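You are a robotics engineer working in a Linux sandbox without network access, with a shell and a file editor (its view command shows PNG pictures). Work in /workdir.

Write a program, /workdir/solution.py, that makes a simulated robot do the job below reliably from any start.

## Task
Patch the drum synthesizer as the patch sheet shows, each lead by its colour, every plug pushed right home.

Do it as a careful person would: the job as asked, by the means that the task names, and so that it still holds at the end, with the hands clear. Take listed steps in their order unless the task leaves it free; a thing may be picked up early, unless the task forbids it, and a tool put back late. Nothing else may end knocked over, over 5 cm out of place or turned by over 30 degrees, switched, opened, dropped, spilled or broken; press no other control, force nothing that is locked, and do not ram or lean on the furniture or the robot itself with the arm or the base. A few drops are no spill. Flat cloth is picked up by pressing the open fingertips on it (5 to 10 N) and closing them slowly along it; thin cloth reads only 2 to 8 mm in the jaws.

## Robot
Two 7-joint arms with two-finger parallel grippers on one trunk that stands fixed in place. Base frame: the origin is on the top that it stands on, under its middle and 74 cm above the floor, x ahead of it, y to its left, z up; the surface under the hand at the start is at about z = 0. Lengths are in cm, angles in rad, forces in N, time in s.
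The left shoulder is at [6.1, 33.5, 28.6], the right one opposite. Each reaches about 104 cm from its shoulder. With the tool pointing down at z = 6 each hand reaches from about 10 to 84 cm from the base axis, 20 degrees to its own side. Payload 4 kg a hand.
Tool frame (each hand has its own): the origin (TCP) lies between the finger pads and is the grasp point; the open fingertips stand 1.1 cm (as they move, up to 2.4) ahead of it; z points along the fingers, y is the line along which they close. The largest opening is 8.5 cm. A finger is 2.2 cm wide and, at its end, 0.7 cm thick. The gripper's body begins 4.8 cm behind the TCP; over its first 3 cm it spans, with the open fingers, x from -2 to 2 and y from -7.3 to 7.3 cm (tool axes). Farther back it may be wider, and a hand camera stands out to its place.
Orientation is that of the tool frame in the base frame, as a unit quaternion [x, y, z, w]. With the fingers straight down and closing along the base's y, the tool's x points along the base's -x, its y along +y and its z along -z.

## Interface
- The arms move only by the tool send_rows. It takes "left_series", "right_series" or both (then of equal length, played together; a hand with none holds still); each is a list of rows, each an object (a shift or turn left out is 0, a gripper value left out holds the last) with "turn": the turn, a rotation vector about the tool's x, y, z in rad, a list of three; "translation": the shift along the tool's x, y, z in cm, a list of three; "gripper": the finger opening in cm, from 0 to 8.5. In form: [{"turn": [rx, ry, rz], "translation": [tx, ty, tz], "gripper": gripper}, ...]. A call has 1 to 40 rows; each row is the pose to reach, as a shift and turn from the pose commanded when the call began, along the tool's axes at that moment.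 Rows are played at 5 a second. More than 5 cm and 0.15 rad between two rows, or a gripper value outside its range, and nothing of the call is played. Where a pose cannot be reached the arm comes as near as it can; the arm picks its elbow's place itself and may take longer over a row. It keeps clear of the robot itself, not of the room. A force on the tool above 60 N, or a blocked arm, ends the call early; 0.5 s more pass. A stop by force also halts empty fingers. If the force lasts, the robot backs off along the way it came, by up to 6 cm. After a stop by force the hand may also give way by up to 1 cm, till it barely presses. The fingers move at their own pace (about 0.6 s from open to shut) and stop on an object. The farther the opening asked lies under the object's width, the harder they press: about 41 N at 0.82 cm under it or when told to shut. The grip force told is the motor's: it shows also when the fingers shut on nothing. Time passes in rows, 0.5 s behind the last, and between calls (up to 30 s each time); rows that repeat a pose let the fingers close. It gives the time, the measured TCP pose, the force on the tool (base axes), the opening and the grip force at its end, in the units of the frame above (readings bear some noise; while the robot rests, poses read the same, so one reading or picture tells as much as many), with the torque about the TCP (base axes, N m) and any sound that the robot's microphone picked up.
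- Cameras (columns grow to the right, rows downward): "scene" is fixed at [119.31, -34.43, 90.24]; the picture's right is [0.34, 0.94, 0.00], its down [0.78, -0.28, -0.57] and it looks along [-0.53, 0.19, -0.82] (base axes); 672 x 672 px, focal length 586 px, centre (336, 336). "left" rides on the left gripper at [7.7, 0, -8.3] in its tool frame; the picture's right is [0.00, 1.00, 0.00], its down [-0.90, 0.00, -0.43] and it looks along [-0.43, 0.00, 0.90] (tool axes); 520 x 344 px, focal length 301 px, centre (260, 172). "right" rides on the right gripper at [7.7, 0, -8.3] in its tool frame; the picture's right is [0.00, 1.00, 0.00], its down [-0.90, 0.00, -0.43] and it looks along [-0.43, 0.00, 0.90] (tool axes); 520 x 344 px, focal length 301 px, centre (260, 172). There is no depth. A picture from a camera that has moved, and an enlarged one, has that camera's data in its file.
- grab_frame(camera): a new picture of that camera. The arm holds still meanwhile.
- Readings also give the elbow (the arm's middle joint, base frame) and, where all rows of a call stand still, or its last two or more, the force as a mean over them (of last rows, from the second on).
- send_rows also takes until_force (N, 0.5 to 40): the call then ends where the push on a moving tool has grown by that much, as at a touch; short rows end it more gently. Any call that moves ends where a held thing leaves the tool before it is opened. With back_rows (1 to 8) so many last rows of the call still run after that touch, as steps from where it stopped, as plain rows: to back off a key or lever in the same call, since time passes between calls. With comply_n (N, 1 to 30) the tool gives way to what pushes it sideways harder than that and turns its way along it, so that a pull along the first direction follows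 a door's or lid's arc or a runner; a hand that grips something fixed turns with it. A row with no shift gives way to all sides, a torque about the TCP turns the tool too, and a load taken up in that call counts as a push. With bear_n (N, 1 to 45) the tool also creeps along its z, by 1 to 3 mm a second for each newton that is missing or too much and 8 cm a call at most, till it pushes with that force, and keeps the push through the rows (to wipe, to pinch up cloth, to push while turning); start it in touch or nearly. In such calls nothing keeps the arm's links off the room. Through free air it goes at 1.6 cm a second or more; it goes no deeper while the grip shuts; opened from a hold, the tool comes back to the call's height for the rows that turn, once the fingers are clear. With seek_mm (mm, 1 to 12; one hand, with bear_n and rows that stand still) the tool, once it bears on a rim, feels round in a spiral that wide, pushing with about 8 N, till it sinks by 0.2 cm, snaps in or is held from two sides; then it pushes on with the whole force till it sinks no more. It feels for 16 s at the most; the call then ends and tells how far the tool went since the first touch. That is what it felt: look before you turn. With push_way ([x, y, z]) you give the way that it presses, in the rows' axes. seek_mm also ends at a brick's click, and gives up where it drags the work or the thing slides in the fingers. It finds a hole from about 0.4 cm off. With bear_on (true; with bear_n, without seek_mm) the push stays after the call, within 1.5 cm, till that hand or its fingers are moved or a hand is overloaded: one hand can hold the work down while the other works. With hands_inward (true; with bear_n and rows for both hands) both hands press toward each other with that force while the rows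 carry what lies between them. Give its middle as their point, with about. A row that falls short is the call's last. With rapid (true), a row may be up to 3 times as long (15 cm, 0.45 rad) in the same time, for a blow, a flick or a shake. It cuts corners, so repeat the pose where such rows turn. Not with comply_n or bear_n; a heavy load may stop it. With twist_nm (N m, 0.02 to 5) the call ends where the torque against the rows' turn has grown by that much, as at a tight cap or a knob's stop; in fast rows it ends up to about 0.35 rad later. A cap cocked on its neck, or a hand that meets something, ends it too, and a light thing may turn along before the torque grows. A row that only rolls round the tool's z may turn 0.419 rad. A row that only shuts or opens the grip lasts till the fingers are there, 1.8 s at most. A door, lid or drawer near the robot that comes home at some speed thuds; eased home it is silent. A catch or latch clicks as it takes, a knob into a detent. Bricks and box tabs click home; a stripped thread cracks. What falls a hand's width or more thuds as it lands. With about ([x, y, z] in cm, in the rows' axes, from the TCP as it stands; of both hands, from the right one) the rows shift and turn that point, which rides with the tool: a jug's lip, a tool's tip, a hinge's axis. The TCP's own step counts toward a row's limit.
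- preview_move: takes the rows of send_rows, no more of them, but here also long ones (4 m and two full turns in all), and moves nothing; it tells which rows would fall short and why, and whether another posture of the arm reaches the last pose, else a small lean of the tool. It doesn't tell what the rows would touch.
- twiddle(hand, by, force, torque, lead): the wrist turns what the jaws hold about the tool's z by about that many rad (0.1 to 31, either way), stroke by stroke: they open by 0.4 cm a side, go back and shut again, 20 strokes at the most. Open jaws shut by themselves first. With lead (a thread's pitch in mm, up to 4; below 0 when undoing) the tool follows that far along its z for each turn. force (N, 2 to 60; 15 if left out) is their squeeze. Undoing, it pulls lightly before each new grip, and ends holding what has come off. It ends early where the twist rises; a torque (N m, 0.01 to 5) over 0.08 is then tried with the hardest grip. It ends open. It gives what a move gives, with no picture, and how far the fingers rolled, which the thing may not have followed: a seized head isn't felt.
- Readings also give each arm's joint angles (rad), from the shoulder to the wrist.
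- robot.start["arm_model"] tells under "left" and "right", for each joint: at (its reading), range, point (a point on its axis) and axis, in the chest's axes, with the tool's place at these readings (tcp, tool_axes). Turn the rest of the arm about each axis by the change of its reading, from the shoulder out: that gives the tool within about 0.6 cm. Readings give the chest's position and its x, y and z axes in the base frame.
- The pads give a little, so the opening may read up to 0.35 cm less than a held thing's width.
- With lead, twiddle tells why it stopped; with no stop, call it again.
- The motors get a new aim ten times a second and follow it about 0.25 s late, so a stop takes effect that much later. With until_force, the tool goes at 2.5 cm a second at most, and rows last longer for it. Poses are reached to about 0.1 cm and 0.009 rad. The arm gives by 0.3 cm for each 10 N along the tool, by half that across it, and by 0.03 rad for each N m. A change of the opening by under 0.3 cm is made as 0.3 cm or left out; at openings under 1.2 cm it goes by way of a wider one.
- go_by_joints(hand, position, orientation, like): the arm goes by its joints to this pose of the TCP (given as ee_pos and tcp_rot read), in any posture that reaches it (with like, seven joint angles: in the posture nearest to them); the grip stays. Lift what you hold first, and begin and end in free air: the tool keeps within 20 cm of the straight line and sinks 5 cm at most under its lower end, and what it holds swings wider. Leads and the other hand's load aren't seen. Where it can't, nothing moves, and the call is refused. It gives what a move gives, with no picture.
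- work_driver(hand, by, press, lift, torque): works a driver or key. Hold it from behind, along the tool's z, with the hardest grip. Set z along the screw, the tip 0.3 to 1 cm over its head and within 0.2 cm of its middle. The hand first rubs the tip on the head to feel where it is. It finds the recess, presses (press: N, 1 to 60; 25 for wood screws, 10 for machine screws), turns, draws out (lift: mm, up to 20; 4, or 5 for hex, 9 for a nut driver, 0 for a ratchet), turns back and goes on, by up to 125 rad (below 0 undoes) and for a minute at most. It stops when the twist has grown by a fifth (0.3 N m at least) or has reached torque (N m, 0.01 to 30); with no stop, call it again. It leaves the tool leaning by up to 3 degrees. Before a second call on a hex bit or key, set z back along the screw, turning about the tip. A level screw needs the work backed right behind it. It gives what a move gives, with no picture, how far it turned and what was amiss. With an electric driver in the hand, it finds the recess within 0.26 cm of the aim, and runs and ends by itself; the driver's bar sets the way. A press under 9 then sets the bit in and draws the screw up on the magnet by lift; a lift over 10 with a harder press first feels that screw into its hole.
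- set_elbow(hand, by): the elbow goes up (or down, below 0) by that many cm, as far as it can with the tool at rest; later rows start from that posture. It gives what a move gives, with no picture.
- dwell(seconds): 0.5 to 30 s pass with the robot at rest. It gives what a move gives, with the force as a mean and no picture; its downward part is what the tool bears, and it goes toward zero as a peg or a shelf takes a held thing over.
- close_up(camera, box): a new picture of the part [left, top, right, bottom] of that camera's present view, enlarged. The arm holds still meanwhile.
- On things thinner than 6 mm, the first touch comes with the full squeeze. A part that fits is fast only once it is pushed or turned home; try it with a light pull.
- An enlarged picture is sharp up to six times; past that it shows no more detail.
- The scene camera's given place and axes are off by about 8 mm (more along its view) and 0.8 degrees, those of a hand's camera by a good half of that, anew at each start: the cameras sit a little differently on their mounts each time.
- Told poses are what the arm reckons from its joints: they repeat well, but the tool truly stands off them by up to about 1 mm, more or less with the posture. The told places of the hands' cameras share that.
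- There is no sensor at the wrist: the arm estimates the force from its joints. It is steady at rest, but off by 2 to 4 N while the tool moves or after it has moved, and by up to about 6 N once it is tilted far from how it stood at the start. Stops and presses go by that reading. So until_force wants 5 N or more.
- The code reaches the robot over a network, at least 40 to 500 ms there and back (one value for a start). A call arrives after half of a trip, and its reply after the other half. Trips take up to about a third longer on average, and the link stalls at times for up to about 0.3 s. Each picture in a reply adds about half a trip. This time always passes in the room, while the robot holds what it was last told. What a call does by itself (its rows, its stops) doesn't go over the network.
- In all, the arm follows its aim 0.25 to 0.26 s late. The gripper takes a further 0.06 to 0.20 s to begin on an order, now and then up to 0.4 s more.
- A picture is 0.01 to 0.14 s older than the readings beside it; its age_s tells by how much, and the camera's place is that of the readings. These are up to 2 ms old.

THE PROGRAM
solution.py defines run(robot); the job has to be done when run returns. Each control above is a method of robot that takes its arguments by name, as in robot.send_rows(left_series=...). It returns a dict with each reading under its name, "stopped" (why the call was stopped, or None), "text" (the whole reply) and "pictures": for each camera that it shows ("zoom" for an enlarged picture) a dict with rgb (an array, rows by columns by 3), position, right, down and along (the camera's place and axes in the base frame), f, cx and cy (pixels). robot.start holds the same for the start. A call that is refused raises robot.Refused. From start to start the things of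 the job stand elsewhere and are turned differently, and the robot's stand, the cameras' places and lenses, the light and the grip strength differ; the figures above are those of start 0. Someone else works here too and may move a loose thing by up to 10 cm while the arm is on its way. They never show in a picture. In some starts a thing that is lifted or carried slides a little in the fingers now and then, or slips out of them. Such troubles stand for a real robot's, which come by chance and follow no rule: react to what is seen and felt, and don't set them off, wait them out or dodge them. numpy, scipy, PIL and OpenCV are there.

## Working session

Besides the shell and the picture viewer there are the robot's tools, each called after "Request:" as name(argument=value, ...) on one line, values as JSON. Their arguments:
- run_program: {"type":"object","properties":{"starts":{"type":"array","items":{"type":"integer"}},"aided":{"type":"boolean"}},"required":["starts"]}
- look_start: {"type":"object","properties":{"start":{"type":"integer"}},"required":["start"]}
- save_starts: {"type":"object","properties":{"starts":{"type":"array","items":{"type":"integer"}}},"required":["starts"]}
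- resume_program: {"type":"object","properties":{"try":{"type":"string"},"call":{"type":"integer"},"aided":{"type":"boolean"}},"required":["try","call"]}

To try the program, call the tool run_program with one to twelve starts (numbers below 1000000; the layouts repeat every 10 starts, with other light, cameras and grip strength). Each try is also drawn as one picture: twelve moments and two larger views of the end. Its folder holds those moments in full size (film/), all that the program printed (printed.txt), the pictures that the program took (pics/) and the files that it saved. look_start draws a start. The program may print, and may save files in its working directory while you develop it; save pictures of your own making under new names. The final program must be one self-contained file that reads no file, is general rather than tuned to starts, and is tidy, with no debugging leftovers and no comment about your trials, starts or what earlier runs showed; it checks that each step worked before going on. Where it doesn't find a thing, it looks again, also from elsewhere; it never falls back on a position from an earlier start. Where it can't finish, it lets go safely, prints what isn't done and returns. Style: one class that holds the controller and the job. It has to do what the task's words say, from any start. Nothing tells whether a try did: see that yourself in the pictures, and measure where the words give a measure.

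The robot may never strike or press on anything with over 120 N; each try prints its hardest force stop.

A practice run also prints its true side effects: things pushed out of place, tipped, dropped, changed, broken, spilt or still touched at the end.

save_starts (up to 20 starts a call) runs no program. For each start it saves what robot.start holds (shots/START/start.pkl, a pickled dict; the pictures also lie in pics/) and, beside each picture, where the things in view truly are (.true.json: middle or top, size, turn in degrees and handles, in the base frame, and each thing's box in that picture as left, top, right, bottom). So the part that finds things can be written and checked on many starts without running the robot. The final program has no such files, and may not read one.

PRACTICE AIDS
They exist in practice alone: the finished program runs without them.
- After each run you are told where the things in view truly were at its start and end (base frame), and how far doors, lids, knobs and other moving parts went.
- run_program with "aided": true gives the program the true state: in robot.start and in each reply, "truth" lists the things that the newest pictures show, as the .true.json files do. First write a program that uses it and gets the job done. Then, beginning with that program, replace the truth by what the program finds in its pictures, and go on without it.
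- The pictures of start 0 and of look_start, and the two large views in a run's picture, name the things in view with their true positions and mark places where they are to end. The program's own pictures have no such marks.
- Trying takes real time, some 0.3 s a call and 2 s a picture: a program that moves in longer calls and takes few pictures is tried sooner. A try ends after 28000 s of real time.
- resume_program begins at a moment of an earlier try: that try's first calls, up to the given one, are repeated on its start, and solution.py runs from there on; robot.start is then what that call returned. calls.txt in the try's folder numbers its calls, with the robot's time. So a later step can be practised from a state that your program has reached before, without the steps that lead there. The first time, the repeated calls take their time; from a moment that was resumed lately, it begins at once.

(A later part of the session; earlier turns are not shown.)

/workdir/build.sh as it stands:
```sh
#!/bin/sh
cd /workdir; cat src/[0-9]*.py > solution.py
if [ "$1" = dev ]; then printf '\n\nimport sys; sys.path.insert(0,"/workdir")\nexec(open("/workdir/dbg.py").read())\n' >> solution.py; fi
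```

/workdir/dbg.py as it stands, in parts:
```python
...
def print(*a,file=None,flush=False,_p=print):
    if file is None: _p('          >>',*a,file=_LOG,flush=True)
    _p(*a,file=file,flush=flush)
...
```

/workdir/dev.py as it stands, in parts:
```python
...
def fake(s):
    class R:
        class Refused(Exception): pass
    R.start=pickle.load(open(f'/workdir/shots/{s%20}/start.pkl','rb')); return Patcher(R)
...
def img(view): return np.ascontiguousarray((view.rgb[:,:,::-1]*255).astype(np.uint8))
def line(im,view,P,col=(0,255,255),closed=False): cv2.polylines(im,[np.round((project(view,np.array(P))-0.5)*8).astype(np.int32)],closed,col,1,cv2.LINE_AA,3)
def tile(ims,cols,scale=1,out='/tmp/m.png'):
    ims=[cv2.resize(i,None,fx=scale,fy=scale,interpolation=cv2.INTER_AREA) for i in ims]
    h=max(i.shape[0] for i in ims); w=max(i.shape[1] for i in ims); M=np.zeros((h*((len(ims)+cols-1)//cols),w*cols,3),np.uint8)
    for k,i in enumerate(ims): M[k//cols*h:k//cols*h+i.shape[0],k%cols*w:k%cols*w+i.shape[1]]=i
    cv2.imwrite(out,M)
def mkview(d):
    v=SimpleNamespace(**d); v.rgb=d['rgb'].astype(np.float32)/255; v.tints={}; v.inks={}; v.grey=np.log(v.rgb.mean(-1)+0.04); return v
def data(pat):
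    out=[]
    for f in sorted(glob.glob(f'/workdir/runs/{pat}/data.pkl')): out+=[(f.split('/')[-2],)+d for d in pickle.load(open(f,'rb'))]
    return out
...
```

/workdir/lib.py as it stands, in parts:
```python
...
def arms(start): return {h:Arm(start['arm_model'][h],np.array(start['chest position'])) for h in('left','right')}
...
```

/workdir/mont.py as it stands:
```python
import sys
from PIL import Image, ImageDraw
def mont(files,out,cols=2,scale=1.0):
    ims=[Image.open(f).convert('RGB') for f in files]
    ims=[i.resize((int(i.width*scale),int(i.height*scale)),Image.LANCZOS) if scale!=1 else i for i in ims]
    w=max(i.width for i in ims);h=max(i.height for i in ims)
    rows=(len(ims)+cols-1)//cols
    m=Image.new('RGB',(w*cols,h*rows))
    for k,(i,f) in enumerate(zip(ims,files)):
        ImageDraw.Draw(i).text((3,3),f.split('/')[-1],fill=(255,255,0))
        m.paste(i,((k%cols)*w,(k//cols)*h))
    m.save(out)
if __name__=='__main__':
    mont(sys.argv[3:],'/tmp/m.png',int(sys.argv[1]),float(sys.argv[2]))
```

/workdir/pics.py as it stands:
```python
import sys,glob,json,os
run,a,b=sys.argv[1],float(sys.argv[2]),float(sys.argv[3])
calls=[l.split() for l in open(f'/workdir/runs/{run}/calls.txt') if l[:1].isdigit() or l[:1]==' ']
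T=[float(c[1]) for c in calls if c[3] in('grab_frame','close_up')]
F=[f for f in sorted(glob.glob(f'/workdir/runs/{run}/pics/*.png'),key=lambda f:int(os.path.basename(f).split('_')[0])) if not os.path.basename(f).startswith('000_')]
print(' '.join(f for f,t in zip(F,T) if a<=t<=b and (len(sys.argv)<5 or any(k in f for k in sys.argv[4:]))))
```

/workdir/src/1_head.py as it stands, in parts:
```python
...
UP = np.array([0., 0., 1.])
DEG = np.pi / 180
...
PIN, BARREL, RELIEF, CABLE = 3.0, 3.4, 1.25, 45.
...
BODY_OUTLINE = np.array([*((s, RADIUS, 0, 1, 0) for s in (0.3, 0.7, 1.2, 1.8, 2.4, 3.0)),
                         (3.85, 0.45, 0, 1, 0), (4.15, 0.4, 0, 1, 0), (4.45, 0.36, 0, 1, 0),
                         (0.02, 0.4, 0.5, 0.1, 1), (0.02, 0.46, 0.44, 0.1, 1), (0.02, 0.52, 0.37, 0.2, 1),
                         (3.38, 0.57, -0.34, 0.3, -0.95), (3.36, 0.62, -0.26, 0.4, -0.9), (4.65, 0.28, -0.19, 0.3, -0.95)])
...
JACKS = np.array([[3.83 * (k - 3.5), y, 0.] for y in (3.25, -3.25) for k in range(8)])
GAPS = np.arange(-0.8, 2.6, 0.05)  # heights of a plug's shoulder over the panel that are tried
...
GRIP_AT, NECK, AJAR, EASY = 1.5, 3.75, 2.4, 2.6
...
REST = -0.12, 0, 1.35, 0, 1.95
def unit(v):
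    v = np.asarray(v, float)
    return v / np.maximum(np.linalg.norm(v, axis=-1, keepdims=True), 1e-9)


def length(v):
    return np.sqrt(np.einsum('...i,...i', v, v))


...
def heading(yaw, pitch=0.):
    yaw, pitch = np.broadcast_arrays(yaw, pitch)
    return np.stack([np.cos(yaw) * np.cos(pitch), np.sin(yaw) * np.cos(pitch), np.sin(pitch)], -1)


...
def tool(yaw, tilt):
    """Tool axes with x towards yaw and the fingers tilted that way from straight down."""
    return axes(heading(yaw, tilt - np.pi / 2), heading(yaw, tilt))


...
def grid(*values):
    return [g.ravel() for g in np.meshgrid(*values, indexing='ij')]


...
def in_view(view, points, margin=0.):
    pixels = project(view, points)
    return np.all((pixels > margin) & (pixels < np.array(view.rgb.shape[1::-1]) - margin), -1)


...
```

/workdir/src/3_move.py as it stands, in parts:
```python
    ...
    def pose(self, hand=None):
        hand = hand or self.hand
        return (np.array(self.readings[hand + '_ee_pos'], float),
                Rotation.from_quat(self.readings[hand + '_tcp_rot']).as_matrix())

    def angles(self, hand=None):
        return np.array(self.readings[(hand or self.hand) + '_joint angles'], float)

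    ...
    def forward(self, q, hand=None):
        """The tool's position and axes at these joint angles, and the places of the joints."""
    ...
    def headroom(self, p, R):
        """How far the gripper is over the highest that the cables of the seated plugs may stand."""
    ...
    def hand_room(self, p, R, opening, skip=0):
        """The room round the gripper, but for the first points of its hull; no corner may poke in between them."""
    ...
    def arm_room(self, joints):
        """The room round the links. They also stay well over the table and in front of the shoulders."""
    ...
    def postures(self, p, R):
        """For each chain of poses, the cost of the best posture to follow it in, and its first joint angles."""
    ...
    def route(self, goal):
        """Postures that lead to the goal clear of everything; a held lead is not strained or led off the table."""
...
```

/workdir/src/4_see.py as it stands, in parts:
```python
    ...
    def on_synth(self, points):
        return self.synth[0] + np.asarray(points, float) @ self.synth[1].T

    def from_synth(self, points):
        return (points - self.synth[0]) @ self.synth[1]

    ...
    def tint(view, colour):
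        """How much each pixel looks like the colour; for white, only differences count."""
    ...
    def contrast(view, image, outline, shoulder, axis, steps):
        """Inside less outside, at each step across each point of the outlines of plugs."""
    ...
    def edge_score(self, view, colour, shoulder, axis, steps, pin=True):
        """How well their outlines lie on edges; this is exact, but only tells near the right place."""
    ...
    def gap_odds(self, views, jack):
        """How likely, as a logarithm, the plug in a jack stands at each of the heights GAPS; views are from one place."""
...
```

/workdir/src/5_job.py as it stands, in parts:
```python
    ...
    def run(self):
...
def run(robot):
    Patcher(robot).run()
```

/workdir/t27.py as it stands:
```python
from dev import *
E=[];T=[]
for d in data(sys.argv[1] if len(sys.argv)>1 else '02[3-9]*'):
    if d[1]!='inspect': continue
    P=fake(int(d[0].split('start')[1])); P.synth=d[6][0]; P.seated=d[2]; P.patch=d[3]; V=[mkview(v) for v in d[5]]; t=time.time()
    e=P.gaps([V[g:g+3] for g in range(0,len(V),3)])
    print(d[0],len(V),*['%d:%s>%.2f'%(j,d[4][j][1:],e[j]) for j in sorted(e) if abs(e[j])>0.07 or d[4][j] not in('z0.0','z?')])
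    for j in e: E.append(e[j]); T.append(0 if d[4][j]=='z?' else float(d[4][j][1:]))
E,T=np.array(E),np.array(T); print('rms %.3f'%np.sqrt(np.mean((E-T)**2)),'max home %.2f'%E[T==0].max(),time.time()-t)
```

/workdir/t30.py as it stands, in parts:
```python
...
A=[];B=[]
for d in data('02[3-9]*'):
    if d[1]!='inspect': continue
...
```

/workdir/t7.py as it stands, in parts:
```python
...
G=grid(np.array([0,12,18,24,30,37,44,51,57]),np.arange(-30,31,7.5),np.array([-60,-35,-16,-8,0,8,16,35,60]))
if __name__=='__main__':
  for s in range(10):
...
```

View /tmp/m.png

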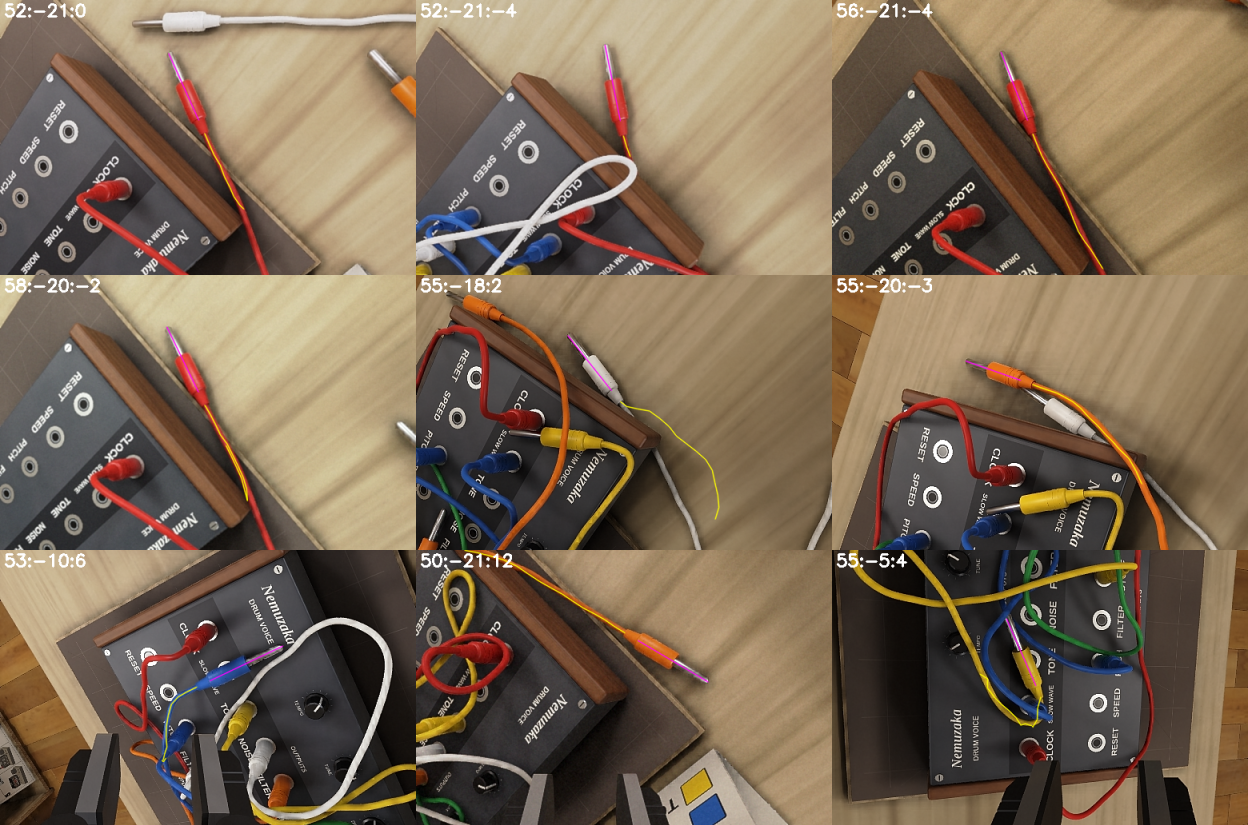

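```bash
cd /workdir && for r in 53 55 58; do grep -B8 "slipped out" runs/024_start$r/log.txt | grep -E "held|bear|stop|>>" | sed -E 's/ +/ /g; s/\| exp.*//' | cut -c1-170; echo; done | head -44; grep -A14 "===== blue 11" runs/024_start51/log.txt | head -18 | sed -E 's/ +/ /g' | cut -c1-170; awk '$1>=775 && $1<=782' runs/024_start51/calls.txt | cut -c1-250
```

```text
 540 1001 held b52 s1.64 B[1.1 1.97] y-0.00 sc0.55 w1.32 
 542 1006 stop touch 6 tip -0.15 [-9.8 4. 6.6] w1.32
 543 1023 bear15 None tip -0.37 z? [-9.6 4.7 6.4] w1.32
 544 1026 bear20 None tip -0.52 z? [-9.6 4.4 6.2] w1.32
 545 1028 bear28 None tip -0.80 z? [-9.4 4. 5.9] w1.32
 546 1030 bear36 None tip -3.91 z? [-9.1 4.3 2.8] w1.32
 547 1032 bear2 None tip -3.59 z? [-9.2 4.7 3.1] w1.32
 >> The blue lead: the plug slipped out of the fingers.

 395 672 held b41 s1.50 B[1.1 2.03] y-0.00 sc0.43 w1.31 
 397 676 stop touch 6 tip -0.17 [-5.3 3.5 6.6] w1.31
 398 693 bear15 None tip -0.54 z? [-5.9 3.4 6.2] w1.31
 399 695 bear20 None tip -0.79 z? [-6.2 3.2 6. ] w1.31
 400 697 bear28 None tip -1.27 z? [-6.7 3. 5.5] w1.31
 401 699 bear36 None tip -4.20 z? [-6.2 3.6 2.5] w1.31
 402 701 bear2 None tip -4.21 z? [-6. 3.8 2.5] w1.31
 >> The yellow lead: the plug slipped out of the fingers.
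 535 928 held b20 s1.72 B[-0.54 2.43] y-0.00 sc0.49 w1.31 
 537 932 stop touch 6 tip -0.18 [0.9 4.1 6.6] w1.31
 538 949 bear15 None tip -0.39 z? [0.3 4.4 6.4] w1.31
 539 952 bear20 None tip -0.40 z? [0.3 4.4 6.4] w1.31
 540 954 bear28 None tip -0.43 z? [0.3 4.4 6.4] w1.36
 541 956 bear36 None tip -3.22 z? [0.5 4.4 3.6] w1.31
 542 958 bear2 None tip -3.27 z? [0.4 4.7 3.5] w1.31
 >> The orange lead: the plug slipped out of the fingers.

 275 480 held b12 s1.54 B[0.09 2.43] y0.00 sc0.45 w1.32 
 277 484 stop touch 6 tip -0.02 [2.3 3.2 6.9] w1.32
 278 501 bear15 None tip -0.53 z? [1.9 2.7 6.4] w1.32
 279 504 bear20 None tip -1.37 z? [1. 2.7 5.6] w1.32
 280 506 bear28 None tip -4.14 z? [1.4 2.7 2.8] w1.32
 281 508 bear36 None tip -4.29 z? [1.4 2.7 2.6] w1.32
 282 510 bear2 None tip -4.31 z? [1.8 2.9 2.6] w1.32
 >> The orange lead: the plug slipped out of the fingers.
 558 1001 held b79 s2.23 B[-0.8 2.43] y-0.00 sc0.51 w1.32 
 569 1019 held b2 s2.40 B[-0.92 2.43] y-0.00 sc0.54 w1.32 
 573 1027 held b3 s2.41 B[-0.96 2.43] y-0.00 sc0.53 w1.32 
 575 1032 stop touch 6 tip -1.19 [ 9.5 -4.4 6.6] w1.32
 576 1034 bear20 None tip -1.95 z? [ 9.4 -4.5 5.8] w1.32
 577 1036 bear28 None snap tip -3.28 z? [ 9.4 -4.6 4.5] w1.32
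 >> The orange lead: the plug slipped out of the fingers.

 771 1507 ===== blue 11 [41.9 -0.7 -4.9]@149,0 s0.99
 776 1518 examine: none; guess [41.9 -0.7 -4.9]@149,0 s0.99 
 776 1518 rest
 >> The blue lead: there is no clear way.
 781 1520 ===== blue 11 [23.5 -6.2 -4.9]@263,0 s1.00
 >> The blue lead: there is no clear way.
 783 1524 rest
 >> Taking stock: there is no clear way.
 788 1525 ===== blue 11 [23.5 -6.2 -4.9]@262,0 s1.00
 >> The blue lead: there is no clear way.
 793 1528 ===== blue 11 [23.6 -6.2 -4.9]@264,0 s1.00
 >> The blue lead: there is no clear way.
 795 1532 rest
 >> Taking stock: there is no clear way.
 800 1534 ===== blue 11 [23.6 -6.2 -4.9]@264,0 s1.00
 >> The blue lead: there is no clear way.
 805 1537 ===== blue 11 [23.6 -6.2 -4.9]@264,0 s1.00
 >> The blue lead: there is no clear way.
775 1518.4 s close_up
776 1519.4 s send_rows
777 1520.3 s send_rows
778 1520.5 s grab_frame
779 1520.9 s grab_frame
780 1521.3 s close_up
781 1522.6 s send_rows
782 1523.5 s send_rows
```

```bash
cd /workdir && python3 mont.py 4 0.6 $(python3 pics.py 024_start58 150 215 | tr ' ' '\n' | head -8) runs/024_start58/film/01* runs/024_start52/film/01* $(python3 pics.py 024_start51 1505 1522 scene | tr ' ' '\n' | head -2)
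```

```text
(no output)
```

View /tmp/m.png

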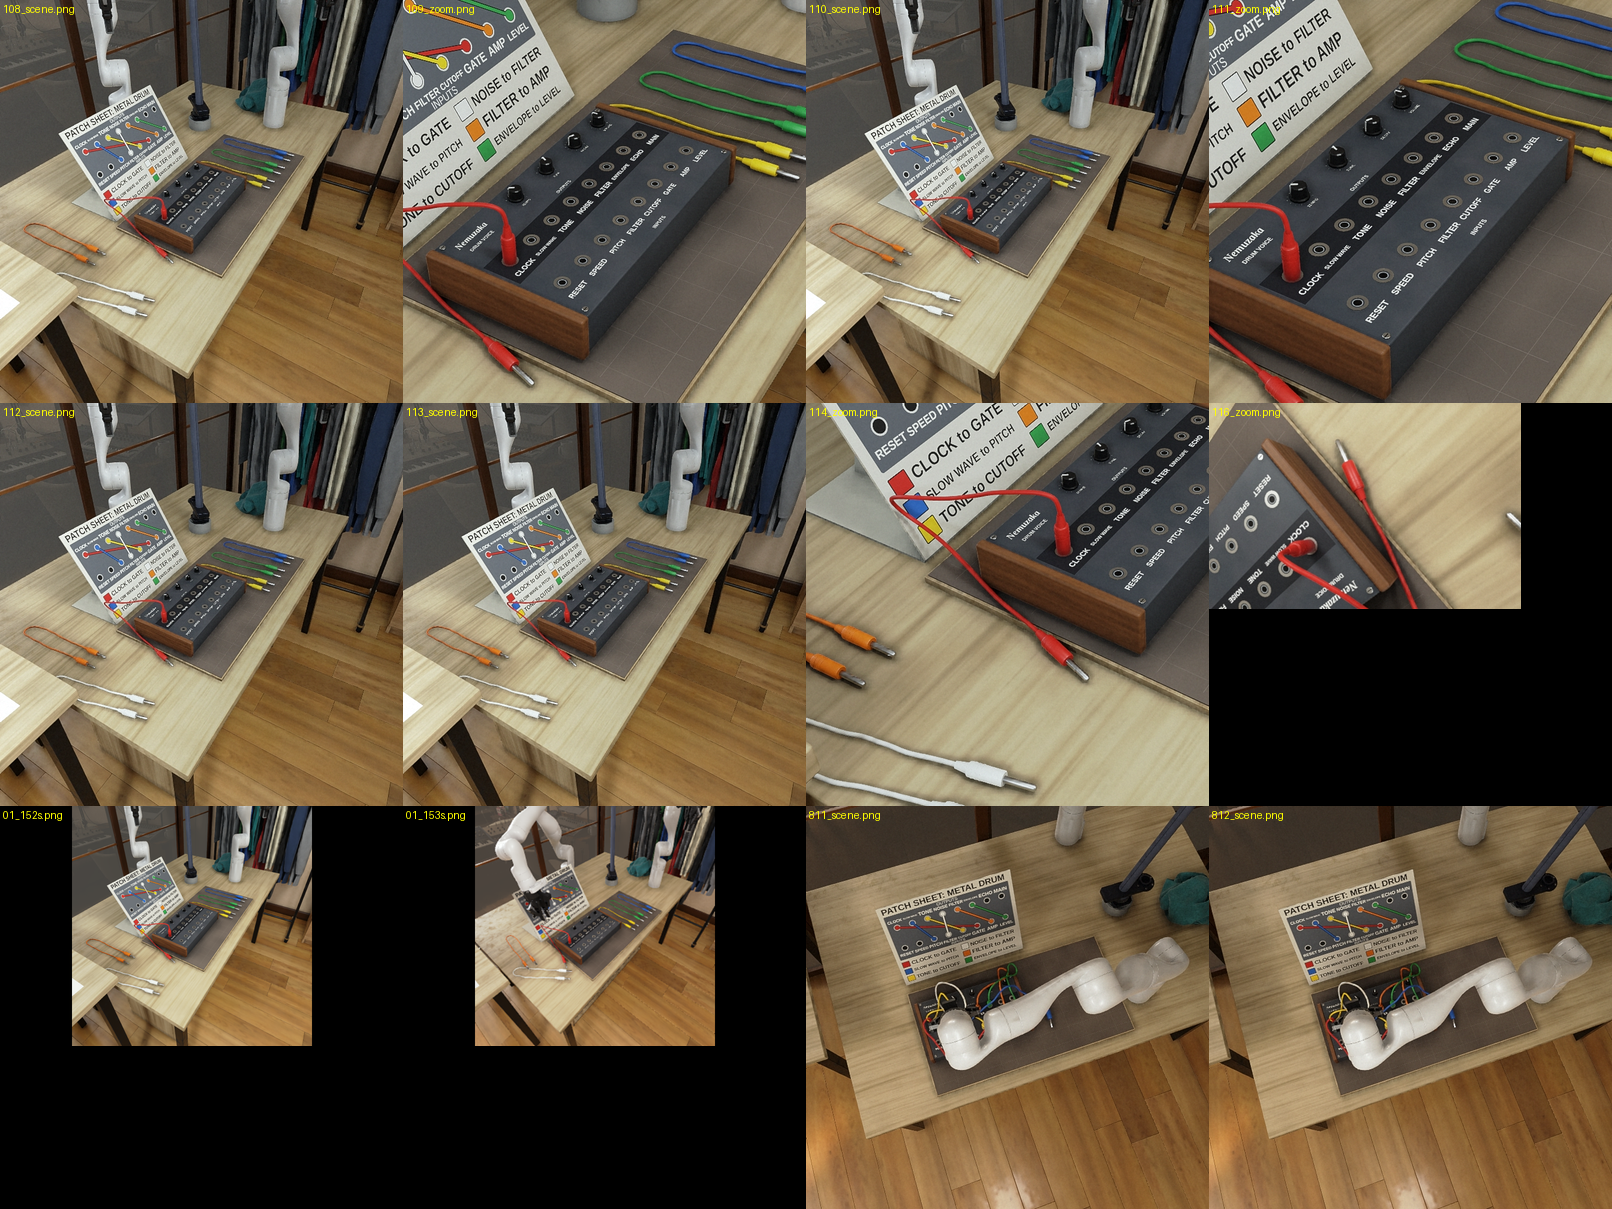

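```bash
cd /workdir && awk '$1>=95 && $1<=135' runs/024_start58/log.txt | sed -E 's/ +/ /g; s/\| exp.*//' | cut -c1-170 | head -14; cat > st.py <<'E'
from dev import *
def state(run,call):
    views,states=pickle.load(open('/workdir/runs/%s/states.pkl'%run,'rb'))
    call=max(k for k in states if k<=call); s,readings,tag,a=pickle.loads(states[call])
    P=fake(int(run.split('start')[1])); vars(P).update(s,readings=readings)
    for c in views: vars(P.first_view[c]).update({k:v for k,v in vars(views[c]).items() if k not in('rgb','grey')})
    return P
E
cat > t32.py <<'E'
from st import *
P=state('024_start51',781); q=P.angles(); print(P.hand,q,P.arms[P.hand].range,P.from_synth(P.pose()[0]),P.headroom(*P.pose()))
p,R,j=P.forward(q); print(P.arm_room(j),P.from_synth(j)); print([P.from_synth(a.shoulder) for a in P.arms.values()])
goal=np.array([0,*REST,np.copysign(np.pi/2,q[6])])
for t in np.linspace(0,1,11):
    p,R,j=P.forward(q+t*(goal-q)); print('%.1f'%t,P.from_synth(p),P.arm_room(j).round(1),P.hand_room(p[None],R[None],AJAR),P.headroom(p,R).round(1),65-p[2])
try: print(P.route(goal))
except Exception as e: print(e)
E
python3 t32.py
```

```text
 95 150 ===== red 1 [-20.7 -1.9 -6. ]@253,0 s0.98
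 99 158 examine [-20.6 -2.3 -6. ]@255,-6 s1.07 off 0.3 cable 14 
 99 158 grasp right cost 2.7 tilt 30 skew 39 roll 0 open 3.1 at 14 q [-0.3 0.6 -0. 1.4 -0.6 1.2 1.8]
 106 176 nipped w0.67
 107 181 lay_down
 108 185 FORCE 14 after leap [-26. 1. 13.]
 109 191 stop touch 7 tip 3.62 [-29.3 6.9 5.4] w0.59
 109 191 letgo [-29. 7. 5.] 298
 115 199 examine [-28.4 -5.3 -6. ]@223,-3 s1.09 off 6.0 cable 12 
 115 199 grasp right cost 0.7 tilt 21 skew -3 roll -8 open 2.4 at 2 q [-0. 0.9 -0. 1. -0.2 0.9 0. ]
 123 216 held b67 s1.83 B[0.11 2.43] y-0.00 sc0.52 w1.37 
 125 218 held b67 s1.95 B[-0.06 2.43] y-0.00 sc0.54 w1.32 
 125 218 stand_up
 128 218 TRACK moved [ 2.77 -2.62 0. ] 2.5
left [-0.11 -0.52 -0.43  2.1  -0.21  1.51  0.01] [[-3.05 -2.2  -3.05  0.03 -3.05 -2.04 -3.05]
 [ 3.05  2.2   3.05  2.53  3.05  2.04  3.05]] [46.14  4.71 25.54] 20.105360658633522
-1.8959539304980275 [[55.6  -5.78  8.91]
 [55.67 -6.31 21.74]
 [66.03 -5.71 40.05]
 [76.48 -3.89 58.23]
 [56.49  1.92 57.03]
 [46.25  4.58 56.47]
 [46.18  4.62 39.73]]
[array([55.6 , -5.78, 21.74]), array([54.89, 60.22, 21.74])]
0.0 [46.13  4.64 25.52] -1.9 [6.07] 20.1 32.63409444180422
0.1 [44.62  4.3  27.73] -0.4 [7.81] 22.3 30.42557695182427
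0.2 [43.09  3.74 29.85] 1.1 [9.62] 24.4 28.303543077507527
0.3 [41.57  2.98 31.88] 2.6 [11.19] 26.4 26.27887131612755
0.4 [40.06  2.05 33.8 ] 4.1 [12.53] 28.4 24.359001529096474
0.5 [38.59  0.96 35.61] 5.7 [14.01] 30.2 22.54804262118003
0.6 [37.16 -0.26 37.31] 7.3 [15.62] 31.9 20.84697405704415
0.7 [35.8  -1.58 38.9 ] 9.0 [17.31] 33.5 19.253937448439075
0.8 [34.51 -2.98 40.39] 10.6 [19.07] 35.0 17.764611543065797
0.9 [33.31 -4.43 41.78] 12.3 [20.85] 35.9 16.372660914726822
1.0 [32.19 -5.91 43.09] 14.0 [22.64] 35.8 15.070245645040245
there is no clear way
```

```bash
cd /workdir && for r in runs/02[034]_start*; do grep -A4 "nipped" $r/log.txt | awk -v r=${r#runs/} '/nipped/{printf "%s%s ", (n++?"| ":r": "), $4} /FORCE/{printf "F%s ",$4} /stop/{printf "stop%s ",$5} END{if(n)print ""}'; done; grep -h -B3 "did not close on the cable" runs/024_start5[0-46-9]/log.txt | grep -v route | sed -E 's/ +/ /g' | cut -c1-150
```

```text
020_start31: w0.33 | w0.33 | w0.36 | w0.33 
020_start34: w0.36 F13 stop7 
020_start39: w0.32 | w0.32 | w0.32 
023_start42: w0.32 
024_start50: w0.36 
024_start51: w0.32 | w0.29 | w0.32 
024_start52: w0.36 F17 stop7 | w0.33 
024_start54: w0.32 | w0.32 stop7 | w0.29 stop7 
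024_start55: w0.35 stop7 | w0.24 stop15 stop8 
024_start58: w0.67 F14 stop7 
024_start59: w0.32 | w0.32 | w0.28 
 498 1012 examine [-21. 12.1 -6. ]@103,-4 s1.09 off 0.1 cable 15 
 498 1012 grasp right cost 7.7 tilt 8 skew -109 roll 0 open 5.3 at 7 q [-0. 0.9 0. 0.6 -0.1 1.7 2.3]
 504 1033 stop touch 7 [-19.3 4.7 -3.1] w5.32
 >> The orange lead: the fingers did not close on the cable.
--
 71 103 ===== red 1 [-21.6 -0.4 -6. ]@249,0 s0.97
 75 106 examine [-21.4 -0.5 -6. ]@251,-6 s1.07 off 0.2 cable 8 
 75 106 grasp right cost 5.9 tilt 40 skew 74 roll -0 open 5.8 at 10 q [-0.5 1. -0.3 0.6 -0.4 1.8 2. ]
 >> The red lead: the fingers did not close on the cable.
--
 66 114 examine [-20.8 -4. -6. ]@254,-6 s1.08 off 0.1 cable 14 
 66 114 grasp right cost 3.2 tilt 40 skew 74 roll 0 open 3.4 at 15 q [-0.4 1. -0.3 0.7 -0.4 1.7 2. ]
 73 134 stop stopped in row 1 (right hand): the held thing left the tool; the commanded pose is now the measured one [-19.3 12.1 -2.5] w0.00
 >> The red lead: the fingers did not close on the cable.
--
 72 114 ===== red 1 [-20.6 -2. -6. ]@256,0 s0.98
 76 118 examine [-20.5 -2.2 -6. ]@257,-6 s1.06 off 0.2 cable 14 
 76 118 grasp right cost 3.1 tilt 30 skew 36 roll 0 open 3.6 at 14 q [-0.3 0.6 -0. 1.4 -0.6 1.2 1.8]
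 >> The red lead: the fingers did not close on the cable.
```

```bash
cd /workdir && cat > t33.py <<'E'
import glob,re,sys
rows=[]
for f in sorted(glob.glob('runs/%s/log.txt'%(sys.argv[1] if len(sys.argv)>1 else '02[34]*'))):
    L=[l.split() for l in open(f)]
    for i,w in enumerate(L):
        if len(w)>2 and w[2]=='bear15':
            tip=lambda w: float(w[w.index('tip')+1])
            out='';j=i+1
            while j<len(L) and L[j][2].startswith('bear'): out+=' %s%.1f'%('S' if 'snap' in L[j] else '',tip(L[j])); j+=1
            h=[x for x in L[:i] if len(x)>2 and x[2]=='held'][-1]
            nh=[x for x in L[i:i+14] if len(x)>2 and x[2]=='held'][:1]
            rows.append((tip(w),'%s %s t%.2f->%.2f %ss %s%s'%(f[5:8]+'/'+f[14:16],h[3],tip(L[i-1]) if 'tip' in L[i-1] else 9,tip(w),int(w[1])-int(L[i-1][1]),'S' if 'snap' in w else '',out)+(' '+nh[0][3] if nh and not out else '')))
print(len(rows))
for t,r in sorted(rows,reverse=True):
    if t>-1.15: print(r)
E
python3 t33.py; grep -h FORCE runs/02[034]*/log.txt | awk '{printf "%s ",$4}'; grep -c "SNAP\|snap" runs/024*/log.txt | tr '\n' ' '
```

```text
65
024/55 b22 t1.44->1.36 17s  b12
024/55 b25 t0.57->-0.01 17s  b19
024/51 b13 t0.10->-0.12 18s  b32
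024/51 b17 t0.07->-0.21 17s  b40
024/53 b52 t-0.15->-0.37 17s  -0.5 -0.8 -3.9 -3.6
024/55 b20 t-0.18->-0.39 17s  -0.4 -0.4 -3.2 -3.3
024/58 b12 t-0.02->-0.53 17s  -1.4 -4.1 -4.3 -4.3
024/55 b41 t-0.17->-0.54 17s  -0.8 -1.3 -4.2 -4.2
024/58 b11 t0.01->-0.67 5s  -0.7 -0.7 -2.4 -2.4
024/51 b23 t-0.37->-0.73 17s  -0.8 -1.4 -4.0 -4.0
023/47 b35 t-0.30->-0.91 4s  -1.0 -1.0 S-3.6 -3.6
024/56 b38 t-0.08->-0.98 4s  -1.2 -2.0 -2.8 -2.7
023/48 b31 t-0.23->-0.99 3s  -1.0 -1.9 -2.8 -2.8
023/48 b33 t-0.18->-1.14 3s  -1.2 -1.2 -1.2 -1.2
23 13 13 17 14 runs/024_start50/log.txt:13 runs/024_start51/log.txt:11 runs/024_start52/log.txt:11 runs/024_start53/log.txt:11 runs/024_start54/log.txt:12 runs/024_start55/log.txt:10 runs/024_start56/log.txt:12 runs/024_start57/log.txt:12 runs/024_start58/log.txt:12 runs/024_start59/log.txt:12 
```

```bash
cd /workdir
./build.sh; cat > t34.py <<'E'
from st import *
for s in (50,51,52,53,54,58,59):
    P=state('024_start%d'%s,100); o=[]
    for x,y in ((-13,3),(0,3),(-13,-14),(-32,-5),(32,-5)):
        best=[]
        for tilts in ((-25,),(-25,0,25,50,75)):
            yaw,tilt=grid(np.arange(0,360,30)*DEG,np.array(tilts)*DEG); R=tool(yaw,tilt); top=0
            for z in range(50,95,5):
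                p=np.tile(P.on_synth([x,y,0])*[1,1,0]+z*UP,(len(R),1))
                if np.isfinite(P.postures(p[:,None],R[:,None])[0]).sum()>=3: top=z
            best.append(top)
        o.append('%d/%d'%tuple(best))
    print(s,P.arms[P.hand].links,*o, P.from_synth(P.sheet[0]),P.from_synth(P.mat[0]))
E
python3 t34.py; python3 t27.py '024*' | cut -c1-200
```

```text
50 [42.08 31.43 30.95] 50/80 55/80 0/65 0/65 55/80 [ 2.63 18.99 -6.69] [15.01 -0.08 -5.6 ]
51 [42.08 31.44 30.95] 0/70 55/80 0/75 0/55 60/90 [ 2.67 21.06 -6.84] [15.06 -0.43 -5.6 ]
52 [42.08 31.43 30.95] 50/80 55/80 0/65 0/65 55/80 [ 1.63 21.35 -6.7 ] [15.12 -0.47 -5.6 ]
53 [42.08 31.44 30.95] 50/80 55/80 0/65 0/55 55/80 [ 3.77 21.04 -6.73] [15.07 -0.38 -5.6 ]
54 [42.08 31.44 30.95] 0/70 50/80 0/60 0/0 55/85 [ 2.88 23.43 -6.67] [15.14 -0.37 -5.6 ]
58 [42.07 31.44 30.95] 50/80 55/80 0/65 0/65 55/80 [ 4.71 20.67 -6.68] [14.9  -0.32 -5.6 ]
59 [42.08 31.44 30.95] 0/75 55/80 0/75 0/55 60/90 [ 0.94 21.48 -6.73] [15.01 -0.37 -5.6 ]
024_start50 12 1:?>0.50
024_start50 12 1:?>0.45
024_start50 12Traceback (most recent call last):
  File "/workdir/t27.py", line 6, in <module>
    e=P.gaps([V[g:g+3] for g in range(0,len(V),3)])
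  File "/workdir/solution.py", line 873, in gaps
    heights = GAPS[total.argmax(1)]
                   ^^^^^^^^^^^^
AttributeError: 'int' object has no attribute 'argmax'
```

```bash
cd /workdir && sed -i "s/if d\[1\]!='inspect': continue/if d[1]!='inspect' or not d[5]: continue/" t27.py && python3 t27.py '024*' | cut -c1-200; cat > t35.py <<'E'
from dev import *
d=[d for d in data(sys.argv[1]) if d[1]=='inspect'][int(sys.argv[2])]
P=fake(int(d[0].split('start')[1])); P.synth=d[6][0]; P.seated=d[2]; P.patch=d[3]; V=[mkview(v) for v in d[5]]; ims=[]
for g in range(0,len(V),3):
    o=np.array([P.gap_odds(V[g:g+3],j) for j in sorted(P.seated)]); s=P.from_synth(V[g].at)
    print(s.round(0),'off %.2f'%GAPS[o.sum(0)[GAPS<0.4].argmax()],*['%d:%.1f/%.1f'%(j,GAPS[x.argmax()],x.max()-np.median(x)) for j,x in zip(sorted(P.seated),o)])
for v in V:
    im=img(v)
    for j in P.seated: line(im,v,P.on_synth(JACKS[j])+0.7*heading(np.linspace(0,6.3,20))); line(im,v,P.on_synth(JACKS[j])+BARREL*UP+0.7*heading(np.linspace(0,6.3,20)))
    ims.append(im)
tile(ims,3,0.8)
E
python3 t35.py 024_start59 0
```

```text
024_start50 12 1:?>0.50
024_start50 12 1:?>0.45
024_start50 12
024_start52 12
024_start53 12
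024_start54 12
024_start55 12 10:?>0.30
024_start55 12 1:?>-0.10 15:?>0.20
024_start55 12 1:?>-0.20 10:?>-0.20 15:?>0.30
024_start55 12 0:?>-0.23 1:?>-0.13 4:?>-0.08 5:?>0.13 10:?>-0.13 12:?>0.08 13:?>0.13 15:?>0.18
024_start55 12 0:?>-0.15 10:?>-0.15 15:?>0.25
024_start55 12 0:?>-0.10 1:?>-0.10 10:?>-0.10 13:?>0.15 15:?>2.35
024_start55 12 10:?>-0.10 15:?>0.45
024_start56 12 0:?>-0.20 12:?>0.15
024_start56 12 0:?>-0.10 12:?>0.10
024_start57 12
024_start58 12 2:?>-0.20 10:?>0.50
024_start58 12
024_start59 12 0:?>-0.15 4:?>-0.30 12:?>-0.25 14:?>-0.30
rms 0.196 max home 2.35 0.3542816638946533
[ -0. -29.  27.] off -0.05 0:-0.1/2.3 1:-0.1/2.3 2:-0.1/2.2 3:-0.0/1.8 4:-0.4/1.1 5:-0.0/1.4 10:-0.0/2.3 11:-0.0/1.7 12:0.0/2.4 13:-0.3/1.6 14:0.0/2.4 15:0.0/2.6
[ 25. -15.  27.] off -0.05 0:-0.2/2.3 1:-0.2/1.5 2:-0.1/2.0 3:-0.1/1.9 4:-0.0/1.3 5:-0.1/1.6 10:-0.0/2.7 11:-0.0/2.3 12:-0.0/2.4 13:-0.0/2.0 14:0.0/2.2 15:0.1/1.9
[27. 16. 25.] off 0.15 0:0.0/2.7 1:1.0/0.8 2:0.1/1.0 3:0.2/1.5 4:-0.0/2.2 5:0.2/1.7 10:0.2/1.0 11:0.6/0.5 12:-0.1/1.4 13:-0.0/1.0 14:-0.1/1.0 15:-0.3/0.7
[ 7. 28. 27.] off 0.20 0:0.0/2.3 1:0.2/2.6 2:0.2/2.3 3:-0.0/1.2 4:0.2/1.1 5:0.3/1.4 10:0.2/2.2 11:0.2/1.7 12:-0.1/1.1 13:0.1/1.8 14:-0.1/2.1 15:0.1/0.5
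```

View /tmp/m.png

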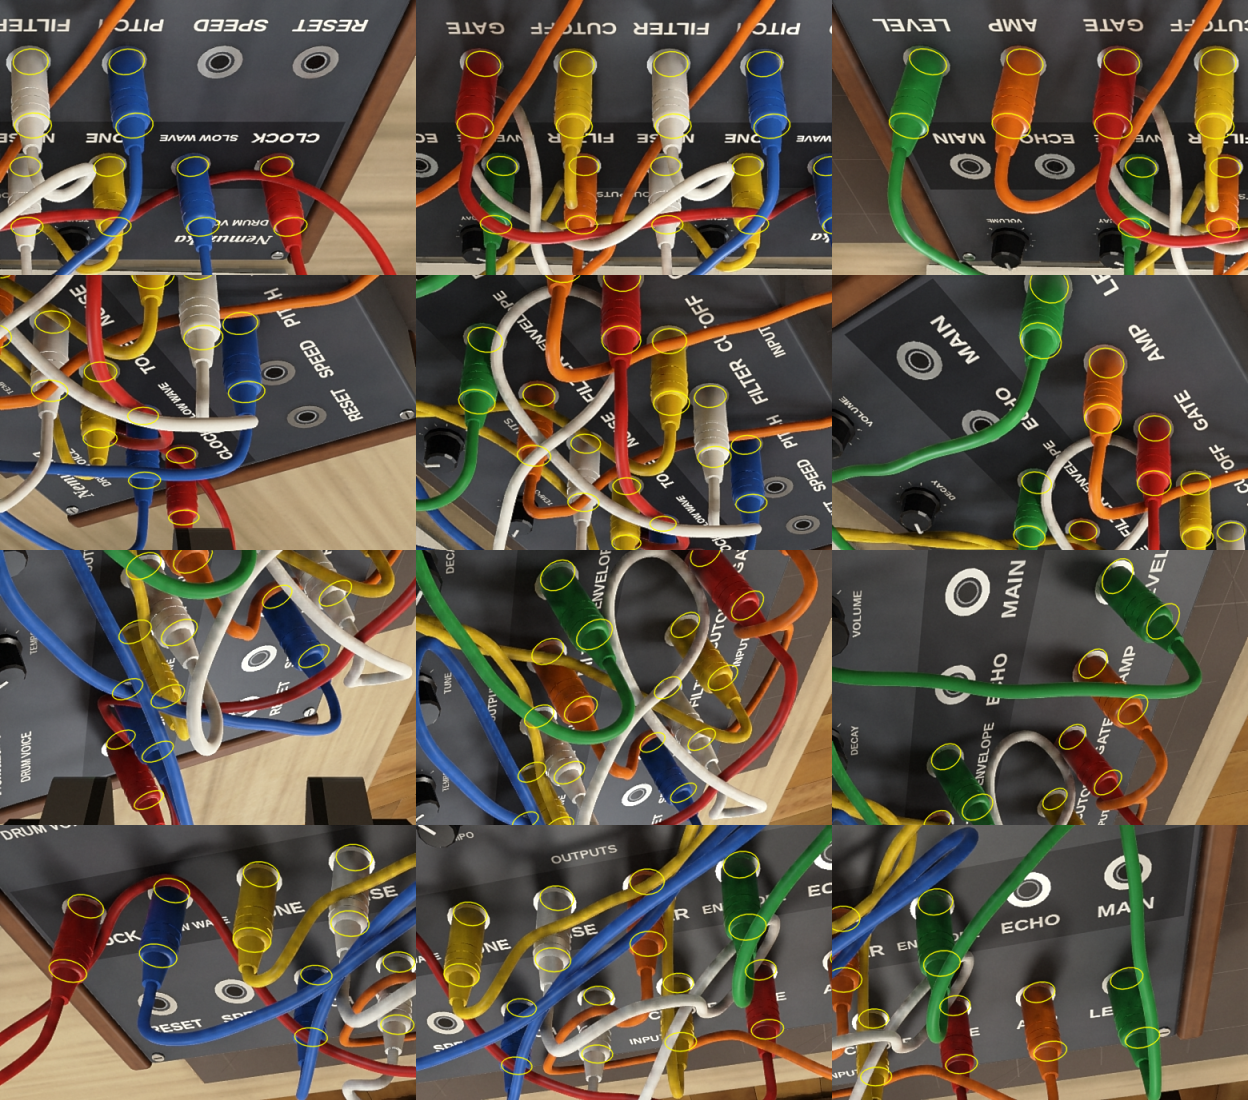

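```bash
cd /workdir && cat > t36.py <<'E'
from dev import *
D=[d for d in data('02[3-9]*') if d[1]=='inspect' and d[5] and d[0]!='024_start55']
KN={('024_start50',0):{1:.5},('024_start50',1):{1:.45},('024_start56',0):{12:.13},('024_start56',1):{12:.1},('024_start58',0):{10:.5}}
W=[];cnt={}
for d in D:
    P=fake(int(d[0].split('start')[1])); P.synth=d[6][0]; k=cnt[d[0]]=cnt.get(d[0],-1)+1
    T={j:KN.get((d[0],k),{}).get(j,0) if d[4][j]=='z?' else float(d[4][j][1:]) for j in d[2]}
    W.append((P,d,[mkview(v) for v in d[5]],T))
B=BODY_OUTLINE
def parts(P,v,c,j,steps):
    m=P.on_synth(JACKS[j]); side=unit(np.cross(UP,m-v.at)); h,o=grid(GAPS,np.linspace(-.12,.12,5)); sh=m+h[:,None]*UP+o[:,None]*side; ax=0*sh-UP
    if c not in v.inks: P.edge_score(v,c,sh[:1],ax[:1],steps)
    J=P.contrast(v,v.inks[c],B,sh,ax,steps); ink,edge=J[...,0],length(J[...,1:]); t=np.clip(P.contrast(v,P.tint(v,c),B,sh,ax,steps),-.3,1)
    return np.stack([edge/(edge+.35),ink/(abs(ink)+.1),t]).reshape(3,len(GAPS),5,len(steps),2,len(B)).mean(4).astype(np.float32)
STEPS=(0.03,0.06,0.12)
F=[[{j:[parts(P,v,c,j,STEPS) for v in V[g:g+3] if in_view(v,P.on_synth(JACKS[j]+np.array([0*UP,3.4*UP])),5).all()] for c,js in d[3].items() for j in js if j in d[2]} for g in range(0,len(V),3)] for P,d,V,T in W]
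def test(name,w,sw=(1,1,0),k=10,fl=0.002):
    w=np.array(w,float); w/=w.sum(); sw=np.array(sw)/sum(sw); E=[];TT=[]
    for sides,(P,d,V,T) in zip(F,W):
        js=sorted(T); tot=0
        for S in sides:
            O=[]
            for j in js:
                s=np.einsum('agosb,ab,s->go',np.mean(S[j],0),w,sw).max(1) if S[j] else 0*GAPS
                x=np.exp(k*s); O.append(np.log(x/x.sum()+fl))
            O=np.array(O); tot=tot+np.roll(O,16-O.sum(0)[GAPS<.4].argmax(),1)
        h=GAPS[tot.argmax(1)]; E+=list(h-np.median(h)); TT+=[T[j] for j in js]
    E,TT=np.array(E),np.array(TT); e=E-TT
    print('%-14s rms %.3f'%(name,np.sqrt(np.mean(e**2))),'low',np.sort(e)[:4].round(2),'high',np.sort(e)[-3:].round(2),'n>.12',(abs(e)>.12).sum(),len(e))
def w(side,sh,rear): return np.array([[side[a]]*9+[sh[a]]*3+[rear[a]]*3 for a in range(3)])
if __name__=='__main__':
    e=(.65,.35,0); i=(0,1,0); t=(0,0,1); h=(.3,.7,0); it=(0,.5,.5); z=(0,0,0)
    for n,x in dict(now=w(e,e,e),shink=w(e,i,e),shtint=w(e,t,e),shit=w(e,it,e),half=w(h,h,h),nosh=w(e,z,e),ink=w(i,i,i),it=w(it,it,it),mix=w(*[(.33,.33,.33)]*3),rear2=w(e,i,np.array(e)*2)).items(): test(n,x)
    test('shink s3',w(e,i,e),(1,1,1)); test('shink k5',w(e,i,e),k=5); test('shink k20',w(e,i,e),k=20)
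E
time python3 t36.py
```

```text
bash:  8275 Killed                     python3 t36.py

real	6m41.266s
user	0m12.349s
sys	2m23.852s
```

```bash
cd /workdir && free -g | head -2 && cat > t36a.py <<'E'
from dev import *
KN={('024_start50',0):{1:.5},('024_start50',1):{1:.45},('024_start56',0):{12:.13},('024_start56',1):{12:.1},('024_start58',0):{10:.5}}
B=BODY_OUTLINE; STEPS=(0.03,0.06,0.12)
def parts(P,v,c,j,steps):
    m=P.on_synth(JACKS[j]); side=unit(np.cross(UP,m-v.at)); h,o=grid(GAPS,np.linspace(-.12,.12,5)); sh=m+h[:,None]*UP+o[:,None]*side; ax=0*sh-UP
    if c not in v.inks: P.edge_score(v,c,sh[:1],ax[:1],steps)
    J=P.contrast(v,v.inks[c],B,sh,ax,steps); ink,edge=J[...,0],length(J[...,1:]); t=np.clip(P.contrast(v,P.tint(v,c),B,sh,ax,steps),-.3,1)
    return np.stack([edge/(edge+.35),ink/(abs(ink)+.1),t]).reshape(3,len(GAPS),5,len(steps),2,len(B)).mean(4).astype(np.float16)
out=[]; P=fake(0)
for r in sorted(glob.glob('runs/02[3-9]*')):
    r=r[5:]
    if r=='024_start55' or not glob.glob(f'runs/{r}/data.pkl'): continue
    for k,d in enumerate([d for d in data(r) if d[1]=='inspect' and d[5]]):
        P.synth=d[6][0]; T={j:KN.get((d[0],k),{}).get(j,0) if d[4][j]=='z?' else float(d[4][j][1:]) for j in d[2]}; sides=[]
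        for g in range(0,len(d[5]),3):
            V=[mkview(v) for v in d[5][g:g+3]]
            S={j:[parts(P,v,c,j,STEPS) for v in V if in_view(v,P.on_synth(JACKS[j]+np.array([0*UP,3.4*UP])),5).all()] for c,js in d[3].items() for j in js if j in d[2]}
            sides.append({j:np.mean(x,0).astype(np.float16) if x else None for j,x in S.items()})
        out.append((r,sides,T))
pickle.dump(out,open('/tmp/gapf.pkl','wb'))
E
cat > t36.py <<'E'
from dev import *
W=pickle.load(open('/tmp/gapf.pkl','rb'))
def test(name,w,sw=(1,1,0),k=10,fl=0.002):
    w=np.array(w,float); w/=w.sum(); sw=np.array(sw)/sum(sw); E=[];TT=[]
    for r,sides,T in W:
        js=sorted(T); tot=0
        for S in sides:
            O=[]
            for j in js:
                s=np.einsum('agosb,ab,s->go',S[j].astype(float),w,sw).max(1) if S[j] is not None else 0*GAPS
                x=np.exp(k*s); O.append(np.log(x/x.sum()+fl))
            O=np.array(O); tot=tot+np.roll(O,16-O.sum(0)[GAPS<.4].argmax(),1)
        h=GAPS[tot.argmax(1)]; E+=list(h-np.median(h)); TT+=[T[j] for j in js]
    E,TT=np.array(E),np.array(TT); e=E-TT
    print('%-10s rms %.3f'%(name,np.sqrt(np.mean(e**2))),'low',np.sort(e)[:4].round(2),'high',np.sort(e)[-3:].round(2),'n>.12',(abs(e)>.12).sum(),len(e))
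def w(side,sh,rear): return np.array([[side[a]]*9+[sh[a]]*3+[rear[a]]*3 for a in range(3)])
if __name__=='__main__':
    e=(.65,.35,0); i=(0,1,0); t=(0,0,1); h=(.3,.7,0); it=(0,.5,.5); z=(0,0,0)
    for n,x in dict(now=w(e,e,e),shink=w(e,i,e),shtint=w(e,t,e),shit=w(e,it,e),half=w(h,h,h),nosh=w(e,z,e),ink=w(i,i,i),it=w(it,it,it),mix=w(*[(.33,.33,.33)]*3),rear2=w(e,i,np.array(e)*2)).items(): test(n,x)
    test('shink s3',w(e,i,e),(1,1,1)); test('shink k5',w(e,i,e),k=5); test('shink k20',w(e,i,e),k=20)
E
timeout 300 python3 t36a.py && timeout 200 python3 t36.py
```

```text
               total        used        free      shared  buff/cache   available
Mem:               3           0           3           0           0           3
now        rms 0.054 low [-0.3  -0.3  -0.25 -0.2 ] high [0.05 0.05 0.1 ] n>.12 6 234
shink      rms 0.069 low [-0.25 -0.25 -0.2  -0.2 ] high [0.2  0.2  0.33] n>.12 18 234
shtint     rms 0.096 low [-0.35 -0.3  -0.3  -0.25] high [0.1 0.1 0.1] n>.12 35 234
shit       rms 0.072 low [-0.3  -0.25 -0.25 -0.25] high [0.13 0.15 0.15] n>.12 22 234
half       rms 0.049 low [-0.23 -0.2  -0.2  -0.2 ] high [0.1 0.1 0.1] n>.12 6 234
nosh       rms 0.038 low [-0.1 -0.1 -0.1 -0.1] high [0.08 0.08 0.08] n>.12 0 234
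ink        rms 0.080 low [-0.2  -0.2  -0.15 -0.15] high [0.35 0.35 0.4 ] n>.12 18 234
it         rms 0.060 low [-0.2  -0.2  -0.15 -0.12] high [0.15 0.3  0.4 ] n>.12 9 234
mix        rms 0.040 low [-0.2  -0.12 -0.1  -0.1 ] high [0.05 0.1  0.1 ] n>.12 2 234
rear2      rms 0.049 low [-0.25 -0.18 -0.18 -0.15] high [0.08 0.08 0.1 ] n>.12 8 234
shink s3   rms 0.081 low [-0.35 -0.2  -0.2  -0.18] high [0.3  0.3  0.33] n>.12 23 234
shink k5   rms 0.069 low [-0.25 -0.25 -0.2  -0.2 ] high [0.2  0.2  0.33] n>.12 18 234
shink k20  rms 0.068 low [-0.25 -0.25 -0.2  -0.2 ] high [0.2  0.2  0.33] n>.12 18 234
```

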